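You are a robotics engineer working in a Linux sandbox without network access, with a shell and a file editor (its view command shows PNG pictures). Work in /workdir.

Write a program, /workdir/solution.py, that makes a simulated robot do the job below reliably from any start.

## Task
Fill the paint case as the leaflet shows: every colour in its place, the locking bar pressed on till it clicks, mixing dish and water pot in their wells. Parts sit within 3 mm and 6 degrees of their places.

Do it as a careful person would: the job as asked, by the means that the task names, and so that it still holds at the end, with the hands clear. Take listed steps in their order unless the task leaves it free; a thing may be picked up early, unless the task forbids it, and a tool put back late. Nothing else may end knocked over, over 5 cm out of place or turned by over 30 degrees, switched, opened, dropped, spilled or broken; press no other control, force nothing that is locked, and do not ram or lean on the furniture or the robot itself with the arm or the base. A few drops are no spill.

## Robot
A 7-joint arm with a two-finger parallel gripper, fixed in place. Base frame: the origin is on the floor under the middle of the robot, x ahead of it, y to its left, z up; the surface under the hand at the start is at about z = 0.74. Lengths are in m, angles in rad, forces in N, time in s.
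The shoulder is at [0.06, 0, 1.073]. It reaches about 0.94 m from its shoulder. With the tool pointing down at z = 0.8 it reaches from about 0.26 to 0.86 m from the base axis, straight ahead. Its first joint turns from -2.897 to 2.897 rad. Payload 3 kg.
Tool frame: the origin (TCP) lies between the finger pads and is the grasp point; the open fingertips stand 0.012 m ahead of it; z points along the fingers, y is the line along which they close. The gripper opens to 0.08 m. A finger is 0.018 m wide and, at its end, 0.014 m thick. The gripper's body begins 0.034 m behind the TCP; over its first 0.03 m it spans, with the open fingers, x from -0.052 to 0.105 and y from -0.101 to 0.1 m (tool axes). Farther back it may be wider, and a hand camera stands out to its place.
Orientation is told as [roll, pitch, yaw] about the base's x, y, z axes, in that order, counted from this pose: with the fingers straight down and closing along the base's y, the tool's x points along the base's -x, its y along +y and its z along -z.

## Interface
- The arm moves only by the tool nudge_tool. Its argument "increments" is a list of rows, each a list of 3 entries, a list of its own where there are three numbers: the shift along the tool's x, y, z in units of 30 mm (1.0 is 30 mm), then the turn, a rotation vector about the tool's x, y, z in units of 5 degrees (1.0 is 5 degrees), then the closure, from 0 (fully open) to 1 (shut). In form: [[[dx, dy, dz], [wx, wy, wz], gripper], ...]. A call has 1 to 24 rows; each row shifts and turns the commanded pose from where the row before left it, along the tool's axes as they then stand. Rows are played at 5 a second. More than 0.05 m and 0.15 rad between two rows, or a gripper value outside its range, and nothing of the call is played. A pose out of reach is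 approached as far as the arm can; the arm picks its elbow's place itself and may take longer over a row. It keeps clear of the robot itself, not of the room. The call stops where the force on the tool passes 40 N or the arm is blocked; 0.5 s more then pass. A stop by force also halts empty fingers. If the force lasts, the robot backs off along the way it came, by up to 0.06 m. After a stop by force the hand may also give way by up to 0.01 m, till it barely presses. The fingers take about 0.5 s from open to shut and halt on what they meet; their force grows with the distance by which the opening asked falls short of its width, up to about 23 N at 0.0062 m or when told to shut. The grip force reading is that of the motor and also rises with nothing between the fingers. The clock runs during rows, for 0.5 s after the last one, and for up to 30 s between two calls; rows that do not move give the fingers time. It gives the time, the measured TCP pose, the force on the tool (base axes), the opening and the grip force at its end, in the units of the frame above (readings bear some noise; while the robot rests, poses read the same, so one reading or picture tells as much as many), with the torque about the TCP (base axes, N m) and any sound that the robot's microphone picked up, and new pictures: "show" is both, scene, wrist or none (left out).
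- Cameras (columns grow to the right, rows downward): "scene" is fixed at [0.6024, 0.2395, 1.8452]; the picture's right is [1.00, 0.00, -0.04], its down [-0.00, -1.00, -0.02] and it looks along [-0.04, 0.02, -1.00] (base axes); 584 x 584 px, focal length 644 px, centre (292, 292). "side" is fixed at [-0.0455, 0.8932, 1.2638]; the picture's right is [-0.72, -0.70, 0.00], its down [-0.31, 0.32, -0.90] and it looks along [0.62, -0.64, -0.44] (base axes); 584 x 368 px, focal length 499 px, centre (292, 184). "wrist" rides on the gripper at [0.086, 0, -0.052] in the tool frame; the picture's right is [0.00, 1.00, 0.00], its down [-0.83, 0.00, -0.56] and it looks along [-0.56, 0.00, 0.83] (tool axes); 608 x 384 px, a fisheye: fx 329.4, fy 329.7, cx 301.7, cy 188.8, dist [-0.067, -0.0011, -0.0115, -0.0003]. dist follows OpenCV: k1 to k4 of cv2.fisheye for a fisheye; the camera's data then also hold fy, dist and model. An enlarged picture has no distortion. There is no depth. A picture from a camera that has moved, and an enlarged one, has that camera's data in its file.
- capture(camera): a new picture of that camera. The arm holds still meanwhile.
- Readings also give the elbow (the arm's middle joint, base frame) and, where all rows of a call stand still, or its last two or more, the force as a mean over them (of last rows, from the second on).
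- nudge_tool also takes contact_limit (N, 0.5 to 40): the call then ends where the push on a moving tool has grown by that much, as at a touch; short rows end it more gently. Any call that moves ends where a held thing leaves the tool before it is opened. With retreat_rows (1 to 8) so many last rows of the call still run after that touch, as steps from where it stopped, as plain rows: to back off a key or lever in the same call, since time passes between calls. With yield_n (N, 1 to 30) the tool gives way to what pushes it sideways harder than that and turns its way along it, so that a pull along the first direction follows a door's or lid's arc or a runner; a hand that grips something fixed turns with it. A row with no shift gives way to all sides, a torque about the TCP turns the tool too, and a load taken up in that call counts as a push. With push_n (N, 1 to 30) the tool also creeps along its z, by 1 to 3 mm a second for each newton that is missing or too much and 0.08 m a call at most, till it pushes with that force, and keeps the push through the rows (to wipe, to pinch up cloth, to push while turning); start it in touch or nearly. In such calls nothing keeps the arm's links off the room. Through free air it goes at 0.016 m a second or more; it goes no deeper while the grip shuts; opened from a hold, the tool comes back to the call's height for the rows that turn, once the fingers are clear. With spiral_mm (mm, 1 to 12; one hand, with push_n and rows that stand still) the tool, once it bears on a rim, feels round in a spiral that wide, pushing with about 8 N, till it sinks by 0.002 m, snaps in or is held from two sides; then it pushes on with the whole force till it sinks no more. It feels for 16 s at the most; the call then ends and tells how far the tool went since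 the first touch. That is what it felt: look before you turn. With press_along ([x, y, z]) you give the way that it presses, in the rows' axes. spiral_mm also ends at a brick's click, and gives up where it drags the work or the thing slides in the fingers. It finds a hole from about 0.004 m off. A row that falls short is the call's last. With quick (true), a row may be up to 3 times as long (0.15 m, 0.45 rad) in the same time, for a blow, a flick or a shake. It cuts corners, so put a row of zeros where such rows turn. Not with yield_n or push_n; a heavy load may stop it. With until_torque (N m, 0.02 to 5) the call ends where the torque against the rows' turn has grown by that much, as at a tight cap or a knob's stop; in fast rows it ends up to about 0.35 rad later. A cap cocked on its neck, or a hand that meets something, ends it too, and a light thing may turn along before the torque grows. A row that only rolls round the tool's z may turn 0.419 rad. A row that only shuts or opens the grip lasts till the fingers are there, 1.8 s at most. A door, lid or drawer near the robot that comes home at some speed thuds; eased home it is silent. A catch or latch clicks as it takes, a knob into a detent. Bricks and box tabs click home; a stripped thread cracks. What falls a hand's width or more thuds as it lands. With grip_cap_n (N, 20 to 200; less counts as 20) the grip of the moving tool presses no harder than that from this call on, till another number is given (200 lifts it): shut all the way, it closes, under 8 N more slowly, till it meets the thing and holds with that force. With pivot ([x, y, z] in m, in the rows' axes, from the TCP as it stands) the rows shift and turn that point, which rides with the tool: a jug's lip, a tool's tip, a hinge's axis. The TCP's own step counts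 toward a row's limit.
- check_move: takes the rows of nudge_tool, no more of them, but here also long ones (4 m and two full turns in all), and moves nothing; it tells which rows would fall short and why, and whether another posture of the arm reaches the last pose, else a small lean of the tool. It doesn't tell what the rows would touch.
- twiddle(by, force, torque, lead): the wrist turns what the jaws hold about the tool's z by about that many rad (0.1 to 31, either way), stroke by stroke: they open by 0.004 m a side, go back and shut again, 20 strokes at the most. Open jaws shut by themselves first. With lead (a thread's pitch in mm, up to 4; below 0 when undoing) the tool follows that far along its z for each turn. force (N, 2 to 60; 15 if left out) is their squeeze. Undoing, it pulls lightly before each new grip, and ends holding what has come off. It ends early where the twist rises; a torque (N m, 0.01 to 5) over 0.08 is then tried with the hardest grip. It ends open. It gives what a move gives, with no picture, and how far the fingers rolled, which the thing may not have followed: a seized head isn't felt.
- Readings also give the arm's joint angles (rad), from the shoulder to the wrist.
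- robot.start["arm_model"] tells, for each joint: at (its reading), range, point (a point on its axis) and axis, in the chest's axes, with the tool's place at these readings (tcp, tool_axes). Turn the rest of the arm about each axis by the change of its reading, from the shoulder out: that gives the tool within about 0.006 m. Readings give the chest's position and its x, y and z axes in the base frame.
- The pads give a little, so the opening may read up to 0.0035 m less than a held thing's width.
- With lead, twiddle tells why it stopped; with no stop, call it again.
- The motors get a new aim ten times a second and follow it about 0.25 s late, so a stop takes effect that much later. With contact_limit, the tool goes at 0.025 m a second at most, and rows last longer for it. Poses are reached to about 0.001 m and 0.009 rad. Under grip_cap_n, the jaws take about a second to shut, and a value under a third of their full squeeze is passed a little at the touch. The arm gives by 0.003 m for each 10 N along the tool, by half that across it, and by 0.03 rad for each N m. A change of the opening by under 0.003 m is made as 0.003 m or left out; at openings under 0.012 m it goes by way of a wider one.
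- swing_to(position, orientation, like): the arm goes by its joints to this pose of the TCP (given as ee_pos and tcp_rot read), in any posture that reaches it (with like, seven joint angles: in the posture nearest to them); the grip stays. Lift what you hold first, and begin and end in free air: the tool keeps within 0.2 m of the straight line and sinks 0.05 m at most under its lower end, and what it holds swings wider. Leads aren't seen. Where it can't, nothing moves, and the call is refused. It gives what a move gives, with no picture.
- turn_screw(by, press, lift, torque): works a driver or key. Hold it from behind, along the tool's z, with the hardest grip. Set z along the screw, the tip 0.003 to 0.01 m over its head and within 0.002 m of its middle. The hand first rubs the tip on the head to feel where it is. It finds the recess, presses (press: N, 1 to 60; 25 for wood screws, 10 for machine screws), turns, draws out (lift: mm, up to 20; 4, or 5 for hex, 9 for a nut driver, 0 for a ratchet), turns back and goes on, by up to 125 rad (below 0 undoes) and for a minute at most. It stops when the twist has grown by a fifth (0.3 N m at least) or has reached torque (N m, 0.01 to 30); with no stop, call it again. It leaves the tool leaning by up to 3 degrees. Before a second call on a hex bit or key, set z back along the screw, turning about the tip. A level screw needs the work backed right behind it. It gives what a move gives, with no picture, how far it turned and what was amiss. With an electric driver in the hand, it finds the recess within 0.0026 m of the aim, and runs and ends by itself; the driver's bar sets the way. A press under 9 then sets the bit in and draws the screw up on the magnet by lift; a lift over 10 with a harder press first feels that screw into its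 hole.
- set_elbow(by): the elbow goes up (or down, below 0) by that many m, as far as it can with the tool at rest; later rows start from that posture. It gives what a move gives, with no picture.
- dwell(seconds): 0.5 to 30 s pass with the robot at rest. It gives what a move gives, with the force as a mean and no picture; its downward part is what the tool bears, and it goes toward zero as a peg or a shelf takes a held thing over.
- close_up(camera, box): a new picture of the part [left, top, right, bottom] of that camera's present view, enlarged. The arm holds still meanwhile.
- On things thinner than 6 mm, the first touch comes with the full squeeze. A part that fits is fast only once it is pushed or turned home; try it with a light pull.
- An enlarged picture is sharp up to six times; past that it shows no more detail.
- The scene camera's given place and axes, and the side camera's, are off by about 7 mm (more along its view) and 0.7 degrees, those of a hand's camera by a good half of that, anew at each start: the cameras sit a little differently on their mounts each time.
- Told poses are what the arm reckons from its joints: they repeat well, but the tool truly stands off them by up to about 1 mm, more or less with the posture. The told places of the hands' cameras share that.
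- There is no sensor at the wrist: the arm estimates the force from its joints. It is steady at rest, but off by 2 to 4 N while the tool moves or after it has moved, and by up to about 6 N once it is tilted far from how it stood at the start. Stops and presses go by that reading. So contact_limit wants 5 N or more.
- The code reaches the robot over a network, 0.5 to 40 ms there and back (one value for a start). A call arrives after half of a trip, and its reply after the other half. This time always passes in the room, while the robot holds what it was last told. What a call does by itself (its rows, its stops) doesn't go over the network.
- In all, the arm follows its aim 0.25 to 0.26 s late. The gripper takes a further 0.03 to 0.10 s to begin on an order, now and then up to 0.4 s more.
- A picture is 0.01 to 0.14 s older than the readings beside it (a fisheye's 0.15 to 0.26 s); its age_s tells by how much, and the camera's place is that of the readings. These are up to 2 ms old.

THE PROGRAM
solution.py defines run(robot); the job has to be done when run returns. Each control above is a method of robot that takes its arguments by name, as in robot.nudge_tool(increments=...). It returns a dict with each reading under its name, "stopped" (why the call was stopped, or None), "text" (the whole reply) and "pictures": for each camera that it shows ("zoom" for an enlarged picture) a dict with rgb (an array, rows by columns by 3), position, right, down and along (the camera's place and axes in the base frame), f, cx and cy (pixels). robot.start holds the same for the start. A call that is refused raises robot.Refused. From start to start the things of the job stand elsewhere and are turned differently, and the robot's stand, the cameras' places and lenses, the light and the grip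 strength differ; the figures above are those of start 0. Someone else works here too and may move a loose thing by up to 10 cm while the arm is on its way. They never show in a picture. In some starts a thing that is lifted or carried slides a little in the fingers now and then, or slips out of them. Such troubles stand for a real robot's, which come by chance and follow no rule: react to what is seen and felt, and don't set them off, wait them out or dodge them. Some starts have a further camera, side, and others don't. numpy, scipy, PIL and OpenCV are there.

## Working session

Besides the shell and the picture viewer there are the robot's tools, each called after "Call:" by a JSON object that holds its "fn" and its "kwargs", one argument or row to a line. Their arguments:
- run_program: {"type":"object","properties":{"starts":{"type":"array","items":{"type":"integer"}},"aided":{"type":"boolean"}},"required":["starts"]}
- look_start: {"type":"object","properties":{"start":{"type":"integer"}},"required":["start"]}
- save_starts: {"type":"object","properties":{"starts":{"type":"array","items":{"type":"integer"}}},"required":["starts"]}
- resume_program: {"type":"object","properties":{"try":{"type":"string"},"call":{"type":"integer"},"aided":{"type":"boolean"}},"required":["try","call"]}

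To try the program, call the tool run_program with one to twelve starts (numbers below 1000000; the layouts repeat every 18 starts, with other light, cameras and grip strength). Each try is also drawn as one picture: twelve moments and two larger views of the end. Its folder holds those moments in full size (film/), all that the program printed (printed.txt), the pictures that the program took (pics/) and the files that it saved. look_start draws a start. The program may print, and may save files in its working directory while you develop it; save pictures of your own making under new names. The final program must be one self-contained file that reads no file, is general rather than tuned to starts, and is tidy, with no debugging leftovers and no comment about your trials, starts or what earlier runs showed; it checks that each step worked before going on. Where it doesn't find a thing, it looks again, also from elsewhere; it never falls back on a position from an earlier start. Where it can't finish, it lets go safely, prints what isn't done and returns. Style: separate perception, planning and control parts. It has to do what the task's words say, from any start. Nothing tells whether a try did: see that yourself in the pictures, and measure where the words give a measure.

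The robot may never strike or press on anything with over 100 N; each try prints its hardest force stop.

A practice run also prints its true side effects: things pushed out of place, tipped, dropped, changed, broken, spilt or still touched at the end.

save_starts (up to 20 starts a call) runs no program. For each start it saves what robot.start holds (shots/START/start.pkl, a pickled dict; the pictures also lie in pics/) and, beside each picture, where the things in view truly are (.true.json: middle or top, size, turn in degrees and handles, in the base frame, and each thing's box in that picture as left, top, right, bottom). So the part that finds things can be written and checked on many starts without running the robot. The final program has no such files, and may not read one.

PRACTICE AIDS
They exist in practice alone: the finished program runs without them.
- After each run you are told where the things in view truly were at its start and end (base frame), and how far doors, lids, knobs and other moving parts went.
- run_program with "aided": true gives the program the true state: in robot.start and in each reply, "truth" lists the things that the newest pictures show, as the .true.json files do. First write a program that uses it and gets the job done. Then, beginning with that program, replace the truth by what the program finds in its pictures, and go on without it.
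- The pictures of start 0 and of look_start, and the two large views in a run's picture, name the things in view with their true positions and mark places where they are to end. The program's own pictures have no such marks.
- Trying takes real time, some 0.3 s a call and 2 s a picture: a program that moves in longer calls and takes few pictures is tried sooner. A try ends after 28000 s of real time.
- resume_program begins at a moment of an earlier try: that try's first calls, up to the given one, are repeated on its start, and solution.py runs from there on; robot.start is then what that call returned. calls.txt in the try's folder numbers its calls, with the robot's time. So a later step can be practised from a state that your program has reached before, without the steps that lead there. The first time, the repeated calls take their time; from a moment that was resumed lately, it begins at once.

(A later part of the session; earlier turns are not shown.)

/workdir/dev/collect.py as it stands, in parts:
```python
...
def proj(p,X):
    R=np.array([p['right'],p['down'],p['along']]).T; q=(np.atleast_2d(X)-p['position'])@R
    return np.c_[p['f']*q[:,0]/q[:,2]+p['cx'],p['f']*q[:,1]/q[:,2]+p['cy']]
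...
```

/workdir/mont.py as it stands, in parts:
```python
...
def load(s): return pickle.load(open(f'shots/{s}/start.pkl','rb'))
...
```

Call:
{"fn": "run_program", "kwargs": {
  "starts": [19,20,22,23,27,29,30,31,32,33,34,35],
  "aided": true
}}

```text
start 19: the program ran to its end; ended at 70 s after 39 calls; force stops 0; side effects: none; picture: runs/007_start19/film.png
truly, at the start (base frame, m): paint case middle [0.72, 0.12, 0.755], turned -90.0 degrees; white paint pan middle [0.735, -0.057, 0.754], turned 146.0 degrees; yellow paint pan middle [0.583, 0.328, 0.754], turned -104.0 degrees; orange paint pan middle [0.581, -0.072, 0.753], turned 99.0 degrees; red paint pan middle [0.643, 0.444, 0.754], turned -176.0 degrees; pink paint pan middle [0.655, 0.396, 0.754], turned 58.0 degrees; purple paint pan middle [0.638, -0.215, 0.754], turned 178.0 degrees; blue paint pan middle [0.643, -0.075, 0.754], turned 57.0 degrees; teal paint pan middle [0.679, -0.269, 0.754], turned -127.0 degrees; green paint pan middle [0.761, 0.337, 0.754], turned -82.0 degrees; brown paint pan middle [0.687, -0.139, 0.754], turned 152.0 degrees; grey paint pan middle [0.76, 0.417, 0.754], turned -95.0 degrees; black paint pan middle [0.659, 0.321, 0.754], turned -31.0 degrees; mixing dish middle [0.795, -0.16, 0.754], turned -87.0 degrees; water pot middle [0.836, 0.368, 0.771], turned -89.0 degrees; locking bar middle [0.724, 0.492, 0.757], turned 1.0 degrees
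truly, at the end (base frame, m): paint case middle [0.72, 0.12, 0.755], turned -90.0 degrees; white paint pan middle [0.735, -0.057, 0.754], turned 146.0 degrees; yellow paint pan middle [0.583, 0.328, 0.754], turned -104.0 degrees; orange paint pan middle [0.581, -0.072, 0.753], turned 99.0 degrees; red paint pan middle [0.643, 0.444, 0.754], turned -176.0 degrees; pink paint pan middle [0.655, 0.396, 0.754], turned 58.0 degrees; purple paint pan middle [0.638, -0.215, 0.754], turned 178.0 degrees; blue paint pan middle [0.643, -0.075, 0.754], turned 57.0 degrees; teal paint pan middle [0.679, -0.269, 0.754], turned -127.0 degrees; green paint pan middle [0.761, 0.337, 0.754], turned -82.0 degrees; brown paint pan middle [0.687, -0.139, 0.754], turned 152.0 degrees; grey paint pan middle [0.76, 0.417, 0.754], turned -95.0 degrees; black paint pan middle [0.659, 0.321, 0.754], turned -31.0 degrees; mixing dish middle [0.795, -0.16, 0.754], turned -87.0 degrees; water pot middle [0.836, 0.368, 0.771], turned -89.0 degrees; locking bar middle [0.724, 0.492, 0.757], turned 1.0 degrees

start 20: the program ran to its end; ended at 64 s after 37 calls; force stops 0; side effects: none; picture: runs/007_start20/film.png
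truly, at the start (base frame, m): paint case middle [0.663, 0.163, 0.755], turned -92.0 degrees; white paint pan middle [0.607, -0.032, 0.754], turned 126.0 degrees; yellow paint pan middle [0.539, 0.347, 0.754], turned -80.0 degrees; orange paint pan middle [0.562, -0.133, 0.754], turned 4.0 degrees; red paint pan middle [0.536, 0.45, 0.754], turned 119.0 degrees; pink paint pan middle [0.662, 0.438, 0.754], turned 84.0 degrees; purple paint pan middle [0.527, -0.084, 0.752], turned -43.0 degrees; blue paint pan middle [0.543, -0.031, 0.754], turned -174.0 degrees; teal paint pan middle [0.585, -0.211, 0.754], turned 113.0 degrees; green paint pan middle [0.715, 0.38, 0.754], turned -82.0 degrees; brown paint pan middle [0.626, -0.087, 0.754], turned 55.0 degrees; grey paint pan middle [0.715, 0.46, 0.754], turned -96.0 degrees; black paint pan middle [0.616, 0.367, 0.754], turned -120.0 degrees; mixing dish middle [0.745, -0.11, 0.754], turned -87.0 degrees; water pot middle [0.79, 0.41, 0.771], turned -90.0 degrees; locking bar middle [0.68, 0.535, 0.757], turned 0.0 degrees
truly, at the end (base frame, m): paint case middle [0.663, 0.163, 0.755], turned -92.0 degrees; white paint pan middle [0.607, -0.032, 0.754], turned 126.0 degrees; yellow paint pan middle [0.539, 0.347, 0.754], turned -80.0 degrees; orange paint pan middle [0.562, -0.133, 0.754], turned 4.0 degrees; red paint pan middle [0.536, 0.45, 0.754], turned 119.0 degrees; pink paint pan middle [0.662, 0.438, 0.754], turned 84.0 degrees; purple paint pan middle [0.527, -0.084, 0.752], turned -43.0 degrees; blue paint pan middle [0.543, -0.031, 0.754], turned -174.0 degrees; teal paint pan middle [0.585, -0.211, 0.754], turned 113.0 degrees; green paint pan middle [0.715, 0.38, 0.754], turned -82.0 degrees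; brown paint pan middle [0.626, -0.087, 0.754], turned 55.0 degrees; grey paint pan middle [0.715, 0.46, 0.754], turned -96.0 degrees; black paint pan middle [0.616, 0.367, 0.754], turned -120.0 degrees; mixing dish middle [0.745, -0.11, 0.754], turned -87.0 degrees; water pot middle [0.79, 0.41, 0.771], turned -90.0 degrees; locking bar middle [0.68, 0.535, 0.757], turned 0.0 degrees

start 22: the program ran to its end; ended at 58 s after 36 calls; force stops 0; side effects: none; picture: runs/007_start22/film.png
truly, at the start (base frame, m): paint case middle [0.67, 0.17, 0.755], turned -90.0 degrees; white paint pan middle [0.624, -0.005, 0.754], turned -164.0 degrees; yellow paint pan middle [0.542, 0.386, 0.754], turned 32.0 degrees; orange paint pan middle [0.575, -0.11, 0.754], turned -99.0 degrees; red paint pan middle [0.589, 0.452, 0.754], turned 74.0 degrees; pink paint pan middle [0.639, 0.432, 0.754], turned -82.0 degrees; purple paint pan middle [0.575, -0.18, 0.754], turned -96.0 degrees; blue paint pan middle [0.575, -0.04, 0.754], turned -98.0 degrees; teal paint pan middle [0.671, -0.229, 0.753], turned 10.0 degrees; green paint pan middle [0.715, 0.38, 0.754], turned -82.0 degrees; brown paint pan middle [0.645, -0.11, 0.754], turned -92.0 degrees; grey paint pan middle [0.687, 0.45, 0.754], turned -78.0 degrees; black paint pan middle [0.647, 0.362, 0.754], turned 30.0 degrees; mixing dish middle [0.745, -0.11, 0.754], turned -87.0 degrees; water pot middle [0.79, 0.41, 0.771], turned -90.0 degrees; locking bar middle [0.68, 0.535, 0.757], turned 0.0 degrees
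truly, at the end (base frame, m): paint case middle [0.67, 0.17, 0.755], turned -90.0 degrees; white paint pan middle [0.624, -0.005, 0.754], turned -164.0 degrees; yellow paint pan middle [0.542, 0.386, 0.754], turned 32.0 degrees; orange paint pan middle [0.575, -0.11, 0.754], turned -99.0 degrees; red paint pan middle [0.589, 0.452, 0.754], turned 74.0 degrees; pink paint pan middle [0.639, 0.432, 0.754], turned -82.0 degrees; purple paint pan middle [0.575, -0.18, 0.754], turned -96.0 degrees; blue paint pan middle [0.575, -0.04, 0.754], turned -98.0 degrees; teal paint pan middle [0.671, -0.229, 0.753], turned 10.0 degrees; green paint pan middle [0.715, 0.38, 0.754], turned -82.0 degrees; brown paint pan middle [0.645, -0.11, 0.754], turned -92.0 degrees; grey paint pan middle [0.687, 0.45, 0.754], turned -78.0 degrees; black paint pan middle [0.647, 0.362, 0.754], turned 30.0 degrees; mixing dish middle [0.745, -0.11, 0.754], turned -87.0 degrees; water pot middle [0.79, 0.41, 0.771], turned -90.0 degrees; locking bar middle [0.68, 0.535, 0.757], turned 0.0 degrees

start 23: the program ran to its end; ended at 54 s after 34 calls; force stops 0; side effects: none; picture: runs/007_start23/film.png
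truly, at the start (base frame, m): paint case middle [0.522, 0.478, 0.755], turned -48.0 degrees; white paint pan middle [0.614, 0.301, 0.754], turned 49.0 degrees; yellow paint pan middle [0.31, 0.595, 0.754], turned 11.0 degrees; orange paint pan middle [0.615, 0.207, 0.753], turned 33.0 degrees; red paint pan middle [0.25, 0.611, 0.754], turned -60.0 degrees; pink paint pan middle [0.308, 0.675, 0.754], turned -51.0 degrees; purple paint pan middle [0.772, 0.276, 0.754], turned 137.0 degrees; blue paint pan middle [0.578, 0.255, 0.754], turned 38.0 degrees; teal paint pan middle [0.68, 0.231, 0.754], turned -85.0 degrees; green paint pan middle [0.414, 0.668, 0.754], turned -37.0 degrees; brown paint pan middle [0.786, 0.198, 0.754], turned -138.0 degrees; grey paint pan middle [0.378, 0.624, 0.754], turned -172.0 degrees; black paint pan middle [0.297, 0.532, 0.754], turned -123.0 degrees; mixing dish middle [0.781, 0.343, 0.754], turned -42.0 degrees; water pot middle [0.445, 0.742, 0.771], turned -45.0 degrees; locking bar middle [0.279, 0.753, 0.757], turned 45.0 degrees
truly, at the end (base frame, m): paint case middle [0.522, 0.478, 0.755], turned -48.0 degrees; white paint pan middle [0.614, 0.301, 0.754], turned 49.0 degrees; yellow paint pan middle [0.31, 0.595, 0.754], turned 11.0 degrees; orange paint pan middle [0.615, 0.207, 0.753], turned 33.0 degrees; red paint pan middle [0.25, 0.611, 0.754], turned -60.0 degrees; pink paint pan middle [0.308, 0.675, 0.754], turned -51.0 degrees; purple paint pan middle [0.772, 0.276, 0.754], turned 137.0 degrees; blue paint pan middle [0.578, 0.255, 0.754], turned 38.0 degrees; teal paint pan middle [0.68, 0.231, 0.754], turned -85.0 degrees; green paint pan middle [0.414, 0.668, 0.754], turned -37.0 degrees; brown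 paint pan middle [0.786, 0.198, 0.754], turned -138.0 degrees; grey paint pan middle [0.378, 0.624, 0.754], turned -172.0 degrees; black paint pan middle [0.297, 0.532, 0.754], turned -123.0 degrees; mixing dish middle [0.781, 0.343, 0.754], turned -42.0 degrees; water pot middle [0.445, 0.742, 0.771], turned -45.0 degrees; locking bar middle [0.279, 0.753, 0.757], turned 45.0 degrees

start 27: the program ran to its end; ended at 51 s after 34 calls; force stops 0; side effects: none; picture: runs/007_start27/film.png
truly, at the start (base frame, m): paint case middle [0.599, 0.406, 0.755], turned -46.0 degrees; white paint pan middle [0.732, 0.251, 0.754], turned -46.0 degrees; yellow paint pan middle [0.375, 0.635, 0.754], turned 81.0 degrees; orange paint pan middle [0.709, 0.122, 0.754], turned 83.0 degrees; red paint pan middle [0.358, 0.511, 0.754], turned -99.0 degrees; pink paint pan middle [0.409, 0.6, 0.754], turned 35.0 degrees; purple paint pan middle [0.781, 0.103, 0.754], turned -51.0 degrees; blue paint pan middle [0.682, 0.202, 0.754], turned -53.0 degrees; teal paint pan middle [0.875, 0.139, 0.754], turned -68.0 degrees; green paint pan middle [0.484, 0.598, 0.754], turned -37.0 degrees; brown paint pan middle [0.803, 0.209, 0.754], turned 29.0 degrees; grey paint pan middle [0.428, 0.654, 0.754], turned -51.0 degrees; black paint pan middle [0.435, 0.548, 0.754], turned -43.0 degrees; mixing dish middle [0.852, 0.272, 0.754], turned -42.0 degrees; water pot middle [0.516, 0.672, 0.771], turned -45.0 degrees; locking bar middle [0.35, 0.682, 0.757], turned 45.0 degrees
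truly, at the end (base frame, m): paint case middle [0.599, 0.406, 0.755], turned -46.0 degrees; white paint pan middle [0.732, 0.251, 0.754], turned -46.0 degrees; yellow paint pan middle [0.375, 0.635, 0.754], turned 81.0 degrees; orange paint pan middle [0.709, 0.122, 0.754], turned 83.0 degrees; red paint pan middle [0.358, 0.511, 0.754], turned -99.0 degrees; pink paint pan middle [0.409, 0.6, 0.754], turned 35.0 degrees; purple paint pan middle [0.781, 0.103, 0.754], turned -51.0 degrees; blue paint pan middle [0.682, 0.202, 0.754], turned -53.0 degrees; teal paint pan middle [0.875, 0.139, 0.754], turned -68.0 degrees; green paint pan middle [0.484, 0.598, 0.754], turned -37.0 degrees; brown paint pan middle [0.803, 0.209, 0.754], turned 29.0 degrees; grey paint pan middle [0.428, 0.654, 0.754], turned -51.0 degrees; black paint pan middle [0.435, 0.548, 0.754], turned -43.0 degrees; mixing dish middle [0.852, 0.272, 0.754], turned -42.0 degrees; water pot middle [0.516, 0.672, 0.771], turned -45.0 degrees; locking bar middle [0.35, 0.682, 0.757], turned 45.0 degrees

start 29: the program ran to its end; ended at 54 s after 35 calls; force stops 0; side effects: none; picture: runs/007_start29/film.png
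truly, at the start (base frame, m): paint case middle [0.62, 0.22, 0.755], turned -90.0 degrees; white paint pan middle [0.6, 0.042, 0.754], turned 9.0 degrees; yellow paint pan middle [0.495, 0.447, 0.754], turned -62.0 degrees; orange paint pan middle [0.515, -0.066, 0.754], turned 35.0 degrees; red paint pan middle [0.525, 0.51, 0.754], turned -91.0 degrees; pink paint pan middle [0.591, 0.494, 0.754], turned -165.0 degrees; purple paint pan middle [0.569, -0.112, 0.754], turned -5.0 degrees; blue paint pan middle [0.525, 0.01, 0.754], turned -98.0 degrees; teal paint pan middle [0.614, -0.168, 0.754], turned -129.0 degrees; green paint pan middle [0.665, 0.43, 0.754], turned -82.0 degrees; brown paint pan middle [0.618, -0.059, 0.754], turned 147.0 degrees; grey paint pan middle [0.665, 0.51, 0.754], turned -96.0 degrees; black paint pan middle [0.479, 0.398, 0.752], turned -179.0 degrees; mixing dish middle [0.695, -0.06, 0.754], turned -87.0 degrees; water pot middle [0.593, 0.417, 0.771], turned 139.0 degrees; locking bar middle [0.63, 0.585, 0.757], turned 0.0 degrees
truly, at the end (base frame, m): paint case middle [0.62, 0.22, 0.755], turned -90.0 degrees; white paint pan middle [0.6, 0.042, 0.754], turned 9.0 degrees; yellow paint pan middle [0.495, 0.447, 0.754], turned -62.0 degrees; orange paint pan middle [0.515, -0.066, 0.754], turned 35.0 degrees; red paint pan middle [0.525, 0.51, 0.754], turned -91.0 degrees; pink paint pan middle [0.591, 0.494, 0.754], turned -165.0 degrees; purple paint pan middle [0.569, -0.112, 0.754], turned -5.0 degrees; blue paint pan middle [0.525, 0.01, 0.754], turned -98.0 degrees; teal paint pan middle [0.614, -0.168, 0.754], turned -129.0 degrees; green paint pan middle [0.665, 0.43, 0.754], turned -82.0 degrees; brown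 paint pan middle [0.618, -0.059, 0.754], turned 147.0 degrees; grey paint pan middle [0.665, 0.51, 0.754], turned -96.0 degrees; black paint pan middle [0.479, 0.398, 0.752], turned -179.0 degrees; mixing dish middle [0.695, -0.06, 0.754], turned -87.0 degrees; water pot middle [0.593, 0.417, 0.771], turned 139.0 degrees; locking bar middle [0.63, 0.585, 0.757], turned 0.0 degrees

start 30: the program ran to its end; ended at 65 s after 36 calls; force stops 0; side effects: none; picture: runs/007_start30/film.png
truly, at the start (base frame, m): paint case middle [0.53, 0.488, 0.755], turned -45.0 degrees; white paint pan middle [0.656, 0.371, 0.754], turned 56.0 degrees; yellow paint pan middle [0.297, 0.546, 0.754], turned -1.0 degrees; orange paint pan middle [0.673, 0.305, 0.754], turned 150.0 degrees; red paint pan middle [0.258, 0.626, 0.754], turned -46.0 degrees; pink paint pan middle [0.325, 0.663, 0.754], turned 101.0 degrees; purple paint pan middle [0.645, 0.175, 0.752], turned -44.0 degrees; blue paint pan middle [0.655, 0.246, 0.754], turned -90.0 degrees; teal paint pan middle [0.723, 0.2, 0.754], turned -147.0 degrees; green paint pan middle [0.414, 0.668, 0.754], turned -37.0 degrees; brown paint pan middle [0.735, 0.29, 0.754], turned -122.0 degrees; grey paint pan middle [0.357, 0.725, 0.754], turned -51.0 degrees; black paint pan middle [0.348, 0.61, 0.754], turned -126.0 degrees; mixing dish middle [0.781, 0.343, 0.754], turned -42.0 degrees; water pot middle [0.445, 0.742, 0.771], turned -45.0 degrees; locking bar middle [0.279, 0.753, 0.757], turned 45.0 degrees
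truly, at the end (base frame, m): paint case middle [0.53, 0.488, 0.755], turned -45.0 degrees; white paint pan middle [0.656, 0.371, 0.754], turned 56.0 degrees; yellow paint pan middle [0.297, 0.546, 0.754], turned -1.0 degrees; orange paint pan middle [0.673, 0.305, 0.754], turned 150.0 degrees; red paint pan middle [0.258, 0.626, 0.754], turned -46.0 degrees; pink paint pan middle [0.325, 0.663, 0.754], turned 101.0 degrees; purple paint pan middle [0.645, 0.175, 0.752], turned -44.0 degrees; blue paint pan middle [0.655, 0.246, 0.754], turned -90.0 degrees; teal paint pan middle [0.723, 0.2, 0.754], turned -147.0 degrees; green paint pan middle [0.414, 0.668, 0.754], turned -37.0 degrees; brown paint pan middle [0.735, 0.29, 0.754], turned -122.0 degrees; grey paint pan middle [0.357, 0.725, 0.754], turned -51.0 degrees; black paint pan middle [0.348, 0.61, 0.754], turned -126.0 degrees; mixing dish middle [0.781, 0.343, 0.754], turned -42.0 degrees; water pot middle [0.445, 0.742, 0.771], turned -45.0 degrees; locking bar middle [0.279, 0.753, 0.757], turned 45.0 degrees

start 31: the program ran to its end; ended at 61 s after 36 calls; force stops 0; side effects: none; picture: runs/007_start31/film.png
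truly, at the start (base frame, m): paint case middle [0.62, 0.22, 0.755], turned -90.0 degrees; white paint pan middle [0.598, -0.064, 0.754], turned -169.0 degrees; yellow paint pan middle [0.542, 0.412, 0.754], turned 8.0 degrees; orange paint pan middle [0.544, -0.073, 0.754], turned -67.0 degrees; red paint pan middle [0.525, 0.51, 0.754], turned -91.0 degrees; pink paint pan middle [0.595, 0.51, 0.754], turned -96.0 degrees; purple paint pan middle [0.525, -0.13, 0.754], turned -96.0 degrees; blue paint pan middle [0.479, -0.011, 0.752], turned -82.0 degrees; teal paint pan middle [0.577, -0.141, 0.754], turned 99.0 degrees; green paint pan middle [0.665, 0.43, 0.754], turned -82.0 degrees; brown paint pan middle [0.553, 0.001, 0.754], turned 86.0 degrees; grey paint pan middle [0.665, 0.51, 0.754], turned -96.0 degrees; black paint pan middle [0.488, 0.462, 0.754], turned -1.0 degrees; mixing dish middle [0.695, -0.06, 0.754], turned -87.0 degrees; water pot middle [0.74, 0.46, 0.771], turned -90.0 degrees; locking bar middle [0.63, 0.585, 0.757], turned 0.0 degrees
truly, at the end (base frame, m): paint case middle [0.62, 0.22, 0.755], turned -90.0 degrees; white paint pan middle [0.598, -0.064, 0.754], turned -169.0 degrees; yellow paint pan middle [0.542, 0.412, 0.754], turned 8.0 degrees; orange paint pan middle [0.544, -0.073, 0.754], turned -67.0 degrees; red paint pan middle [0.525, 0.51, 0.754], turned -91.0 degrees; pink paint pan middle [0.595, 0.51, 0.754], turned -96.0 degrees; purple paint pan middle [0.525, -0.13, 0.754], turned -96.0 degrees; blue paint pan middle [0.479, -0.011, 0.752], turned -82.0 degrees; teal paint pan middle [0.577, -0.141, 0.754], turned 99.0 degrees; green paint pan middle [0.665, 0.43, 0.754], turned -82.0 degrees; brown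 paint pan middle [0.553, 0.001, 0.754], turned 86.0 degrees; grey paint pan middle [0.665, 0.51, 0.754], turned -96.0 degrees; black paint pan middle [0.488, 0.462, 0.754], turned -1.0 degrees; mixing dish middle [0.695, -0.06, 0.754], turned -87.0 degrees; water pot middle [0.74, 0.46, 0.771], turned -90.0 degrees; locking bar middle [0.63, 0.585, 0.757], turned 0.0 degrees

start 32: the program ran to its end; ended at 56 s after 36 calls; force stops 0; side effects: none; picture: runs/007_start32/film.png
truly, at the start (base frame, m): paint case middle [0.663, 0.124, 0.755], turned -88.0 degrees; white paint pan middle [0.642, -0.091, 0.754], turned -92.0 degrees; yellow paint pan middle [0.529, 0.402, 0.753], turned -101.0 degrees; orange paint pan middle [0.536, -0.144, 0.754], turned -18.0 degrees; red paint pan middle [0.572, 0.328, 0.754], turned -156.0 degrees; pink paint pan middle [0.64, 0.447, 0.754], turned -171.0 degrees; purple paint pan middle [0.57, -0.23, 0.754], turned -96.0 degrees; blue paint pan middle [0.572, -0.09, 0.754], turned -98.0 degrees; teal paint pan middle [0.679, -0.234, 0.754], turned -114.0 degrees; green paint pan middle [0.714, 0.336, 0.754], turned -83.0 degrees; brown paint pan middle [0.63, -0.158, 0.754], turned 143.0 degrees; grey paint pan middle [0.596, 0.4, 0.754], turned 2.0 degrees; black paint pan middle [0.653, 0.316, 0.754], turned 46.0 degrees; mixing dish middle [0.741, -0.162, 0.754], turned -88.0 degrees; water pot middle [0.672, 0.393, 0.771], turned 92.0 degrees; locking bar middle [0.679, 0.491, 0.757], turned 0.0 degrees
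truly, at the end (base frame, m): paint case middle [0.663, 0.124, 0.755], turned -88.0 degrees; white paint pan middle [0.642, -0.091, 0.754], turned -92.0 degrees; yellow paint pan middle [0.529, 0.402, 0.753], turned -101.0 degrees; orange paint pan middle [0.536, -0.144, 0.754], turned -18.0 degrees; red paint pan middle [0.572, 0.328, 0.754], turned -156.0 degrees; pink paint pan middle [0.64, 0.447, 0.754], turned -171.0 degrees; purple paint pan middle [0.57, -0.23, 0.754], turned -96.0 degrees; blue paint pan middle [0.572, -0.09, 0.754], turned -98.0 degrees; teal paint pan middle [0.679, -0.234, 0.754], turned -114.0 degrees; green paint pan middle [0.714, 0.336, 0.754], turned -83.0 degrees; brown paint pan middle [0.63, -0.158, 0.754], turned 143.0 degrees; grey paint pan middle [0.596, 0.4, 0.754], turned 2.0 degrees; black paint pan middle [0.653, 0.316, 0.754], turned 46.0 degrees; mixing dish middle [0.741, -0.162, 0.754], turned -88.0 degrees; water pot middle [0.672, 0.393, 0.771], turned 92.0 degrees; locking bar middle [0.679, 0.491, 0.757], turned 0.0 degrees

start 33: the program ran to its end; ended at 59 s after 35 calls; force stops 0; side effects: none; picture: runs/007_start33/film.png
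truly, at the start (base frame, m): paint case middle [0.647, 0.113, 0.755], turned -90.0 degrees; white paint pan middle [0.597, -0.089, 0.754], turned -91.0 degrees; yellow paint pan middle [0.569, 0.287, 0.754], turned 0.0 degrees; orange paint pan middle [0.685, -0.242, 0.754], turned -107.0 degrees; red paint pan middle [0.617, 0.43, 0.754], turned 143.0 degrees; pink paint pan middle [0.563, 0.35, 0.754], turned -166.0 degrees; purple paint pan middle [0.576, -0.221, 0.754], turned 140.0 degrees; blue paint pan middle [0.536, -0.107, 0.754], turned -100.0 degrees; teal paint pan middle [0.642, -0.189, 0.754], turned -85.0 degrees; green paint pan middle [0.641, 0.351, 0.754], turned -180.0 degrees; brown paint pan middle [0.601, -0.281, 0.753], turned -73.0 degrees; grey paint pan middle [0.715, 0.41, 0.754], turned -96.0 degrees; black paint pan middle [0.529, 0.407, 0.752], turned 98.0 degrees; mixing dish middle [0.745, -0.16, 0.754], turned -87.0 degrees; water pot middle [0.79, 0.36, 0.771], turned -90.0 degrees; locking bar middle [0.68, 0.485, 0.757], turned 0.0 degrees
truly, at the end (base frame, m): paint case middle [0.647, 0.113, 0.755], turned -90.0 degrees; white paint pan middle [0.597, -0.089, 0.754], turned -91.0 degrees; yellow paint pan middle [0.569, 0.287, 0.754], turned 0.0 degrees; orange paint pan middle [0.685, -0.242, 0.754], turned -107.0 degrees; red paint pan middle [0.617, 0.43, 0.754], turned 143.0 degrees; pink paint pan middle [0.563, 0.35, 0.754], turned -166.0 degrees; purple paint pan middle [0.576, -0.221, 0.754], turned 140.0 degrees; blue paint pan middle [0.536, -0.107, 0.754], turned -100.0 degrees; teal paint pan middle [0.642, -0.189, 0.754], turned -85.0 degrees; green paint pan middle [0.641, 0.351, 0.754], turned -180.0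 degrees; brown paint pan middle [0.601, -0.281, 0.753], turned -73.0 degrees; grey paint pan middle [0.715, 0.41, 0.754], turned -96.0 degrees; black paint pan middle [0.529, 0.407, 0.752], turned 98.0 degrees; mixing dish middle [0.745, -0.16, 0.754], turned -87.0 degrees; water pot middle [0.79, 0.36, 0.771], turned -90.0 degrees; locking bar middle [0.68, 0.485, 0.757], turned 0.0 degrees

start 34: the program ran to its end; ended at 53 s after 35 calls; force stops 0; side effects: none; picture: runs/007_start34/film.png
truly, at the start (base frame, m): paint case middle [0.62, 0.17, 0.755], turned -90.0 degrees; white paint pan middle [0.602, -0.025, 0.754], turned 160.0 degrees; yellow paint pan middle [0.508, 0.373, 0.754], turned -56.0 degrees; orange paint pan middle [0.498, -0.131, 0.754], turned 61.0 degrees; red paint pan middle [0.501, 0.434, 0.754], turned -113.0 degrees; pink paint pan middle [0.57, 0.438, 0.754], turned 127.0 degrees; purple paint pan middle [0.532, -0.202, 0.754], turned 40.0 degrees; blue paint pan middle [0.512, -0.037, 0.754], turned 26.0 degrees; teal paint pan middle [0.586, -0.164, 0.754], turned 3.0 degrees; green paint pan middle [0.665, 0.38, 0.754], turned -82.0 degrees; brown paint pan middle [0.576, -0.104, 0.754], turned 168.0 degrees; grey paint pan middle [0.665, 0.46, 0.754], turned -96.0 degrees; black paint pan middle [0.595, 0.38, 0.754], turned -88.0 degrees; mixing dish middle [0.688, -0.12, 0.754], turned -86.0 degrees; water pot middle [0.74, 0.41, 0.771], turned -90.0 degrees; locking bar middle [0.63, 0.535, 0.757], turned 0.0 degrees
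truly, at the end (base frame, m): paint case middle [0.62, 0.17, 0.755], turned -90.0 degrees; white paint pan middle [0.602, -0.025, 0.754], turned 160.0 degrees; yellow paint pan middle [0.508, 0.373, 0.754], turned -56.0 degrees; orange paint pan middle [0.498, -0.131, 0.754], turned 61.0 degrees; red paint pan middle [0.501, 0.434, 0.754], turned -113.0 degrees; pink paint pan middle [0.57, 0.438, 0.754], turned 127.0 degrees; purple paint pan middle [0.532, -0.202, 0.754], turned 40.0 degrees; blue paint pan middle [0.512, -0.037, 0.754], turned 26.0 degrees; teal paint pan middle [0.586, -0.164, 0.754], turned 3.0 degrees; green paint pan middle [0.665, 0.38, 0.754], turned -82.0 degrees; brown paint pan middle [0.576, -0.104, 0.754], turned 168.0 degrees; grey paint pan middle [0.665, 0.46, 0.754], turned -96.0 degrees; black paint pan middle [0.595, 0.38, 0.754], turned -88.0 degrees; mixing dish middle [0.688, -0.12, 0.754], turned -86.0 degrees; water pot middle [0.74, 0.41, 0.771], turned -90.0 degrees; locking bar middle [0.63, 0.535, 0.757], turned 0.0 degrees

start 35: the program ran to its end; ended at 58 s after 36 calls; force stops 0; side effects: none; picture: runs/007_start35/film.png
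truly, at the start (base frame, m): paint case middle [0.657, 0.124, 0.755], turned -93.0 degrees; white paint pan middle [0.645, -0.056, 0.754], turned -25.0 degrees; yellow paint pan middle [0.573, 0.333, 0.754], turned -92.0 degrees; orange paint pan middle [0.575, -0.16, 0.754], turned -99.0 degrees; red paint pan middle [0.595, 0.431, 0.754], turned -10.0 degrees; pink paint pan middle [0.641, 0.414, 0.754], turned -95.0 degrees; purple paint pan middle [0.575, -0.23, 0.754], turned -96.0 degrees; blue paint pan middle [0.677, -0.236, 0.754], turned -158.0 degrees; teal paint pan middle [0.639, -0.18, 0.754], turned -5.0 degrees; green paint pan middle [0.713, 0.335, 0.754], turned -82.0 degrees; brown paint pan middle [0.622, -0.122, 0.754], turned -113.0 degrees; grey paint pan middle [0.711, 0.415, 0.754], turned -95.0 degrees; black paint pan middle [0.643, 0.334, 0.754], turned -87.0 degrees; mixing dish middle [0.745, -0.16, 0.754], turned -87.0 degrees; water pot middle [0.787, 0.366, 0.771], turned -89.0 degrees; locking bar middle [0.675, 0.489, 0.757], turned 1.0 degrees
truly, at the end (base frame, m): paint case middle [0.657, 0.124, 0.755], turned -93.0 degrees; white paint pan middle [0.645, -0.056, 0.754], turned -25.0 degrees; yellow paint pan middle [0.573, 0.333, 0.754], turned -92.0 degrees; orange paint pan middle [0.575, -0.16, 0.754], turned -99.0 degrees; red paint pan middle [0.595, 0.431, 0.754], turned -10.0 degrees; pink paint pan middle [0.641, 0.414, 0.754], turned -95.0 degrees; purple paint pan middle [0.575, -0.23, 0.754], turned -96.0 degrees; blue paint pan middle [0.677, -0.236, 0.754], turned -158.0 degrees; teal paint pan middle [0.639, -0.18, 0.754], turned -5.0 degrees; green paint pan middle [0.713, 0.335, 0.754], turned -82.0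 degrees; brown paint pan middle [0.622, -0.122, 0.754], turned -113.0 degrees; grey paint pan middle [0.711, 0.415, 0.754], turned -95.0 degrees; black paint pan middle [0.643, 0.334, 0.754], turned -87.0 degrees; mixing dish middle [0.745, -0.16, 0.754], turned -87.0 degrees; water pot middle [0.787, 0.366, 0.771], turned -89.0 degrees; locking bar middle [0.675, 0.489, 0.757], turned 1.0 degrees
```

```bash
cd /workdir
cat > dev/data.py <<'E'
import pickle,glob,numpy as np,re
def logs():
    for d in sorted(glob.glob('/workdir/runs/00[67]_start*'),key=lambda s:int(s.split('start')[1])):
        yield int(d.split('start')[1]),pickle.load(open(d+'/log.pkl','rb'))
def truth(L): return {t['name'].split()[0].replace('paint','case').replace('locking','bar').replace('mixing','dish').replace('water','pot'):t for t in L[0]['truth']}
E
cat > dev/t.py <<'E'
import sys; sys.path.insert(0,'dev')
from vis import *; from data import *
ims=[];ims2=[]
for s,L in logs():
    T=truth(L); p=L[0]['pic']; c=np.array(T['case']['centre']); y=np.radians(T['case']['yaw']); U=np.array([np.cos(y),np.sin(y),0]); V=np.array([-U[1],U[0],0])
    u,v=np.meshgrid(np.arange(-.48,.48,.002),np.arange(.34,-.40,-.002))
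    X=c*[1,1,0]+[0,0,.742]+u.reshape(-1,1)*U+v.reshape(-1,1)*V
    uv=(proj(p,X)-.5).astype(np.float32).reshape(*u.shape,2)
    im=cv2.remap(p['rgb'],uv[...,0],uv[...,1],cv2.INTER_LINEAR)[:,:,::-1].copy()
    for vv in(.2,0,-.2): cv2.line(im,(0,int((.34-vv)/.002)),(20,int((.34-vv)/.002)),(0,0,255))
    cv2.putText(im,str(s),(25,25),0,.7,(0,0,255),2); ims.append(cv2.resize(im,None,fx=.66,fy=.66,interpolation=cv2.INTER_AREA))
    p=[l for l in L if l['tag']=='calib'][0]['pic']; ims2.append(cv2.resize(p['rgb'][400:,:,::-1],None,fx=.62,fy=.62,interpolation=cv2.INTER_AREA))
cv2.imwrite('v/a.png',np.vstack([np.hstack(ims[i:i+6]) for i in(0,6,12)]))
E
python3 dev/t.py
```

```text
(no output)
```

View /workdir/v/a.png

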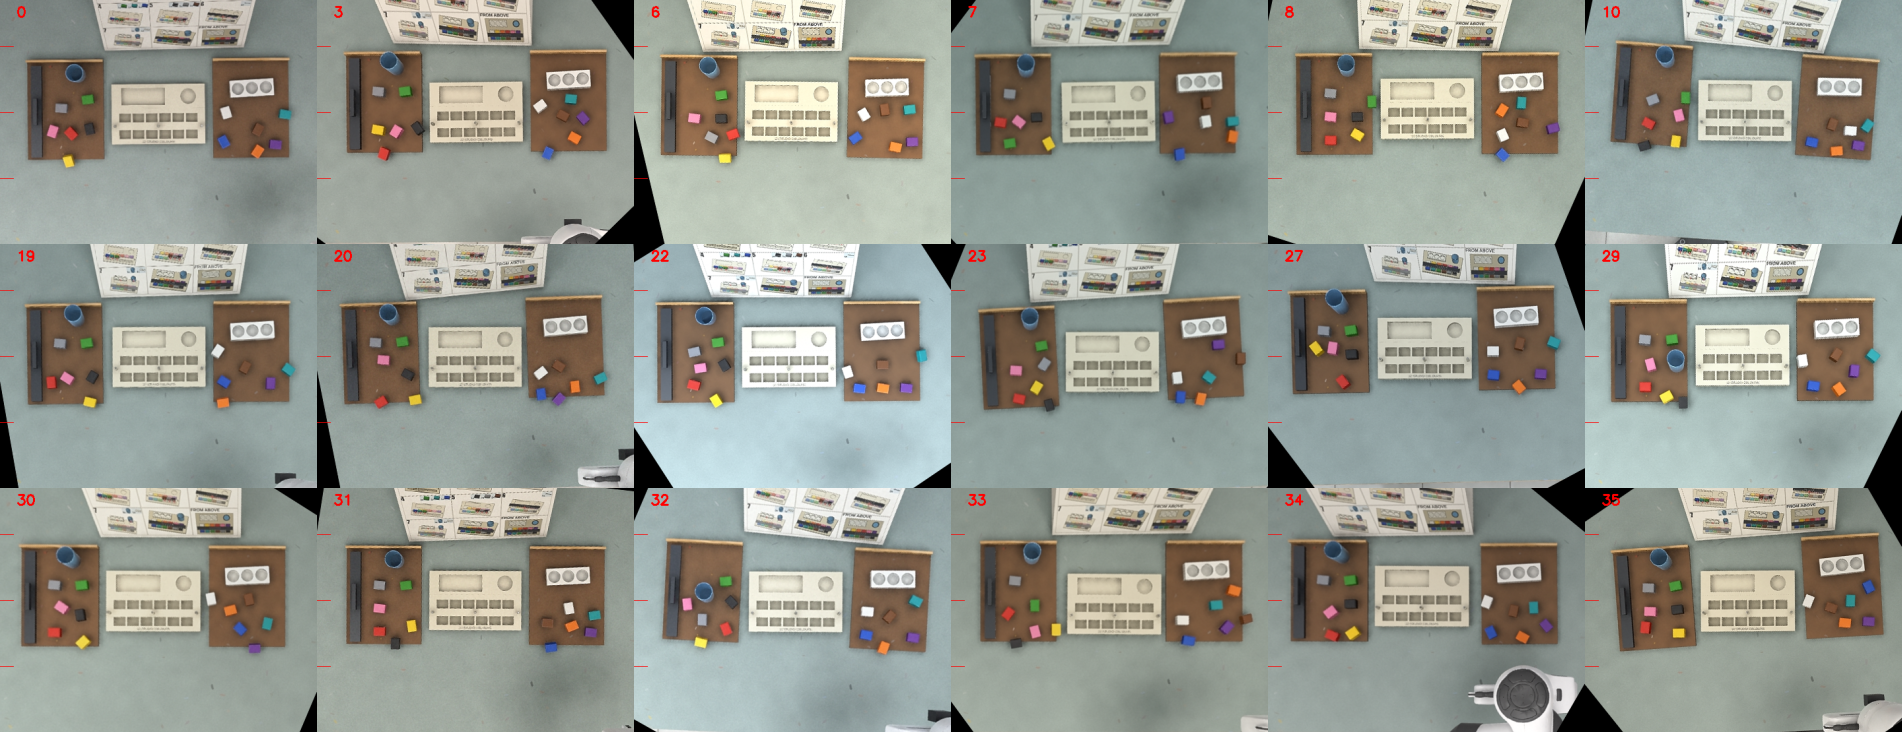

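```bash
cd /workdir; echo ------; cat dev/vis.py; echo ------; cat dev/collect.py; echo -----; cat dev/data.py
```

```text
------
import numpy as np, cv2, pickle
from scipy.spatial.transform import Rotation as Rot
from scipy.optimize import least_squares
from scipy.ndimage import map_coordinates, gaussian_filter1d
def camR(p):
    R=np.array([p['right'],p['down'],p['along']],float).T
    u,_,v=np.linalg.svd(R); return u@v
def proj(p,X,e=np.zeros(6)):
    R=camR(p); c=np.array(p['position'])+R@e[:3]; R=R@Rot.from_rotvec(e[3:6]).as_matrix()
    q=(X-c)@R
    if p.get('model')=='fisheye':
        r=np.hypot(q[:,0],q[:,1]); t=np.arctan2(r,q[:,2]); k=p['dist']
        d=t*(1+k[0]*t**2+k[1]*t**4+k[2]*t**6+k[3]*t**8)/np.maximum(r,1e-9)
        return np.c_[p['f']*q[:,0]*d+p['cx'],p['fy']*q[:,1]*d+p['cy']]
    return np.c_[p['f']*q[:,0]/q[:,2]+p['cx'],p['f']*q[:,1]/q[:,2]+p['cy']]
def rect(cx,cy,a,b,z,n=6):
    P=[];N=[]
    for t in np.linspace(-.8,.8,n):
        for s in(-1,1):
            P+= [[cx+t*a/2,cy+s*b/2,z],[cx+s*a/2,cy+t*b/2,z]]; N+=[[0,s,0],[s,0,0]]
    return np.array(P),np.array(N,float)
def circ(cx,cy,d,z,n=30):
    t=np.arange(n)*2*np.pi/n; N=np.c_[np.cos(t),np.sin(t),0*t]
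    return N*d/2+[cx,cy,z],N
def search(gray,uv,n,rng):
    s=np.arange(-rng,rng+.01,.25); t=np.c_[-n[:,1],n[:,0]]
    prof=0
    for k in(-2,-1,0,1,2):
        pts=uv[:,None]+s[None,:,None]*n[:,None]+k*t[:,None]
        prof=prof+map_coordinates(gray,[pts[...,1],pts[...,0]],order=1,mode='nearest')/5
    g=gaussian_filter1d(prof,2.5,axis=1,order=1,mode='nearest')*4
    i=np.clip(g.argmax(1),1,len(s)-2); r=np.arange(len(i))
    a,b,c=g[r,i-1],g[r,i],g[r,i+1]
    off=np.clip(.5*(a-c)/np.minimum(a-2*b+c,-1e-9),-1,1)
    return s[i]+off*.25,b
------
import numpy as np, pickle
from scipy.spatial.transform import Rotation as Rot
R0=np.diag([-1.,1,-1])
def rot_of(rpy): return Rot.from_euler('xyz',rpy).as_matrix()@R0
def wrap(a): return (a+np.pi)%(2*np.pi)-np.pi
def unw(p,yaw):
    az=np.arctan2(p[1],p[0]-.06); return az+.785+wrap(yaw-az-.785)
def proj(p,X):
    R=np.array([p['right'],p['down'],p['along']]).T; q=(np.atleast_2d(X)-p['position'])@R
    return np.c_[p['f']*q[:,0]/q[:,2]+p['cx'],p['f']*q[:,1]/q[:,2]+p['cy']]
def run(robot):
    st=dict(p=np.array(robot.start['ee_pos']),a=np.array(robot.start['tcp_rot']),r=robot.start); log=[]
    def go(p,yaw,lean=0,g=.45):
        p=np.array(p,float); a=np.array([0,lean,unw(p,yaw)])
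        n=int(max(1,np.ceil(np.linalg.norm(p-st['p'])/.045),np.ceil(np.linalg.norm(a-st['a'])/.14)))
        rows=[]
        for i in range(n):
            A=rot_of(st['a']+(a-st['a'])*i/n); B=rot_of(st['a']+(a-st['a'])*(i+1)/n)
            rows.append([list(A.T@(p-st['p'])/n/.03),list(Rot.from_matrix(A.T@B).as_rotvec()/np.radians(5)),g])
        rows+=[[[0,0,0],[0,0,0],g]]
        for i in range(0,len(rows),24):
            r=robot.nudge_tool(increments=rows[i:i+24])
            if r['stopped']: print(r['text'])
        e=np.array(r['ee_pos'])-p; er=Rot.from_matrix(rot_of(r['tcp_rot'])@rot_of(a).T).as_rotvec()
        R=rot_of(a); d=p-.2069*R[:,2]-[.06,0,1.073]; h=d@R[:,2]; wd=np.hypot(np.sqrt(d@d-h*h)-.088,h)
        if np.linalg.norm(e)>.004: print(p.round(3),a.round(2),'wd %.3f'%wd,(e*1e3).round(1),(er*1e3).round(0),r['joint angles'],r['clock'])
        st.update(p=p,a=a,r=r)
        if np.linalg.norm(e)>.005 or np.linalg.norm(er)>.03: st.update(p=np.array(r['ee_pos']),a=np.r_[r['tcp_rot'][:2],unw(p,r['tcp_rot'][2])])
    def pic(tag,cam,box=None):
        r=robot.capture(camera=cam) if box is None else robot.close_up(camera=cam,box=[int(b) for b in box])
        p=r['pictures'][cam if box is None else 'zoom']
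        log.append(dict(tag=tag,cam=cam,box=box,pic=p,ee=st['r']['ee_pos'],rot=st['r']['tcp_rot'],w=st['r']['gripper_width'],truth=r.get('truth')))
        return r,p
    go([.33,-.15,1.05],0)
    r,S=pic('full','scene')
    T={t['name'].split()[0]:t for t in r['truth']}
    c=np.array(T['paint']['centre']); yaw=np.radians(T['paint']['yaw']); U=np.array([np.cos(yaw),np.sin(yaw),0]); V=np.array([-U[1],U[0],0])
    for u in(-.29,0,.29):
        q=proj(S,np.array([c+U*(u+a)+V*(b+.01) for a in(-.15,.15) for b in(-.18,.18)]))
        pic('survey','scene',np.clip(np.r_[q.min(0),q.max(0)],0,584))
    z=np.array([0,0,1.])
    for u,v,h,dy,lean in[(0,-.01,.16,np.pi/2,0),(.06,-.02,.10,0,0),(-.06,-.02,.10,np.pi,0),(0,-.06,.12,1.5*np.pi-.2,.45),(0,-.06,.08,np.pi/2,.4)]:
        go(c+U*u+V*v+z*h,yaw+dy,lean); pic('calib','wrist',[124,9,484,369])
    names=[n for n,t in T.items() if t['tilt']>3]+['brown','black','grey','white','locking','mixing','water']
    rng=np.random.default_rng(int(S['f']*10)); names+=list(rng.choice(['yellow','orange','red','pink','purple','blue','teal','green'],2,replace=False))
    go(st['p']+[0,0,.04],st['a'][2],st['a'][1])
    for n in dict.fromkeys(names):
        t=T[n]; p=np.array(t['centre']); az=np.arctan2(p[1],p[0]-.06); d=np.hypot(p[0]-.06,p[1]); y=np.radians(t['yaw']); lean=0
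        if d>.775:
            y=min([y+k*np.pi/2 for k in range(4)],key=lambda y:abs(wrap(y-az-2.6))) if n not in('locking','mixing') else min([y,y+np.pi],key=lambda y:abs(wrap(y-az-2.6)))
            if n=='water': y=az+np.pi
            lean=.55
        else: y=min([y,y+np.pi],key=lambda y:abs(wrap(y-az-.5)))
        go([p[0],p[1],.885 if n=='water' else .865],y,lean); pic('look '+n,'wrist',[124,0,484,360])
    pickle.dump(log,open('log.pkl','wb'))
-----
import pickle,glob,numpy as np,re
def logs():
    for d in sorted(glob.glob('/workdir/runs/00[67]_start*'),key=lambda s:int(s.split('start')[1])):
        yield int(d.split('start')[1]),pickle.load(open(d+'/log.pkl','rb'))
def truth(L): return {t['name'].split()[0].replace('paint','case').replace('locking','bar').replace('mixing','dish').replace('water','pot'):t for t in L[0]['truth']}
```

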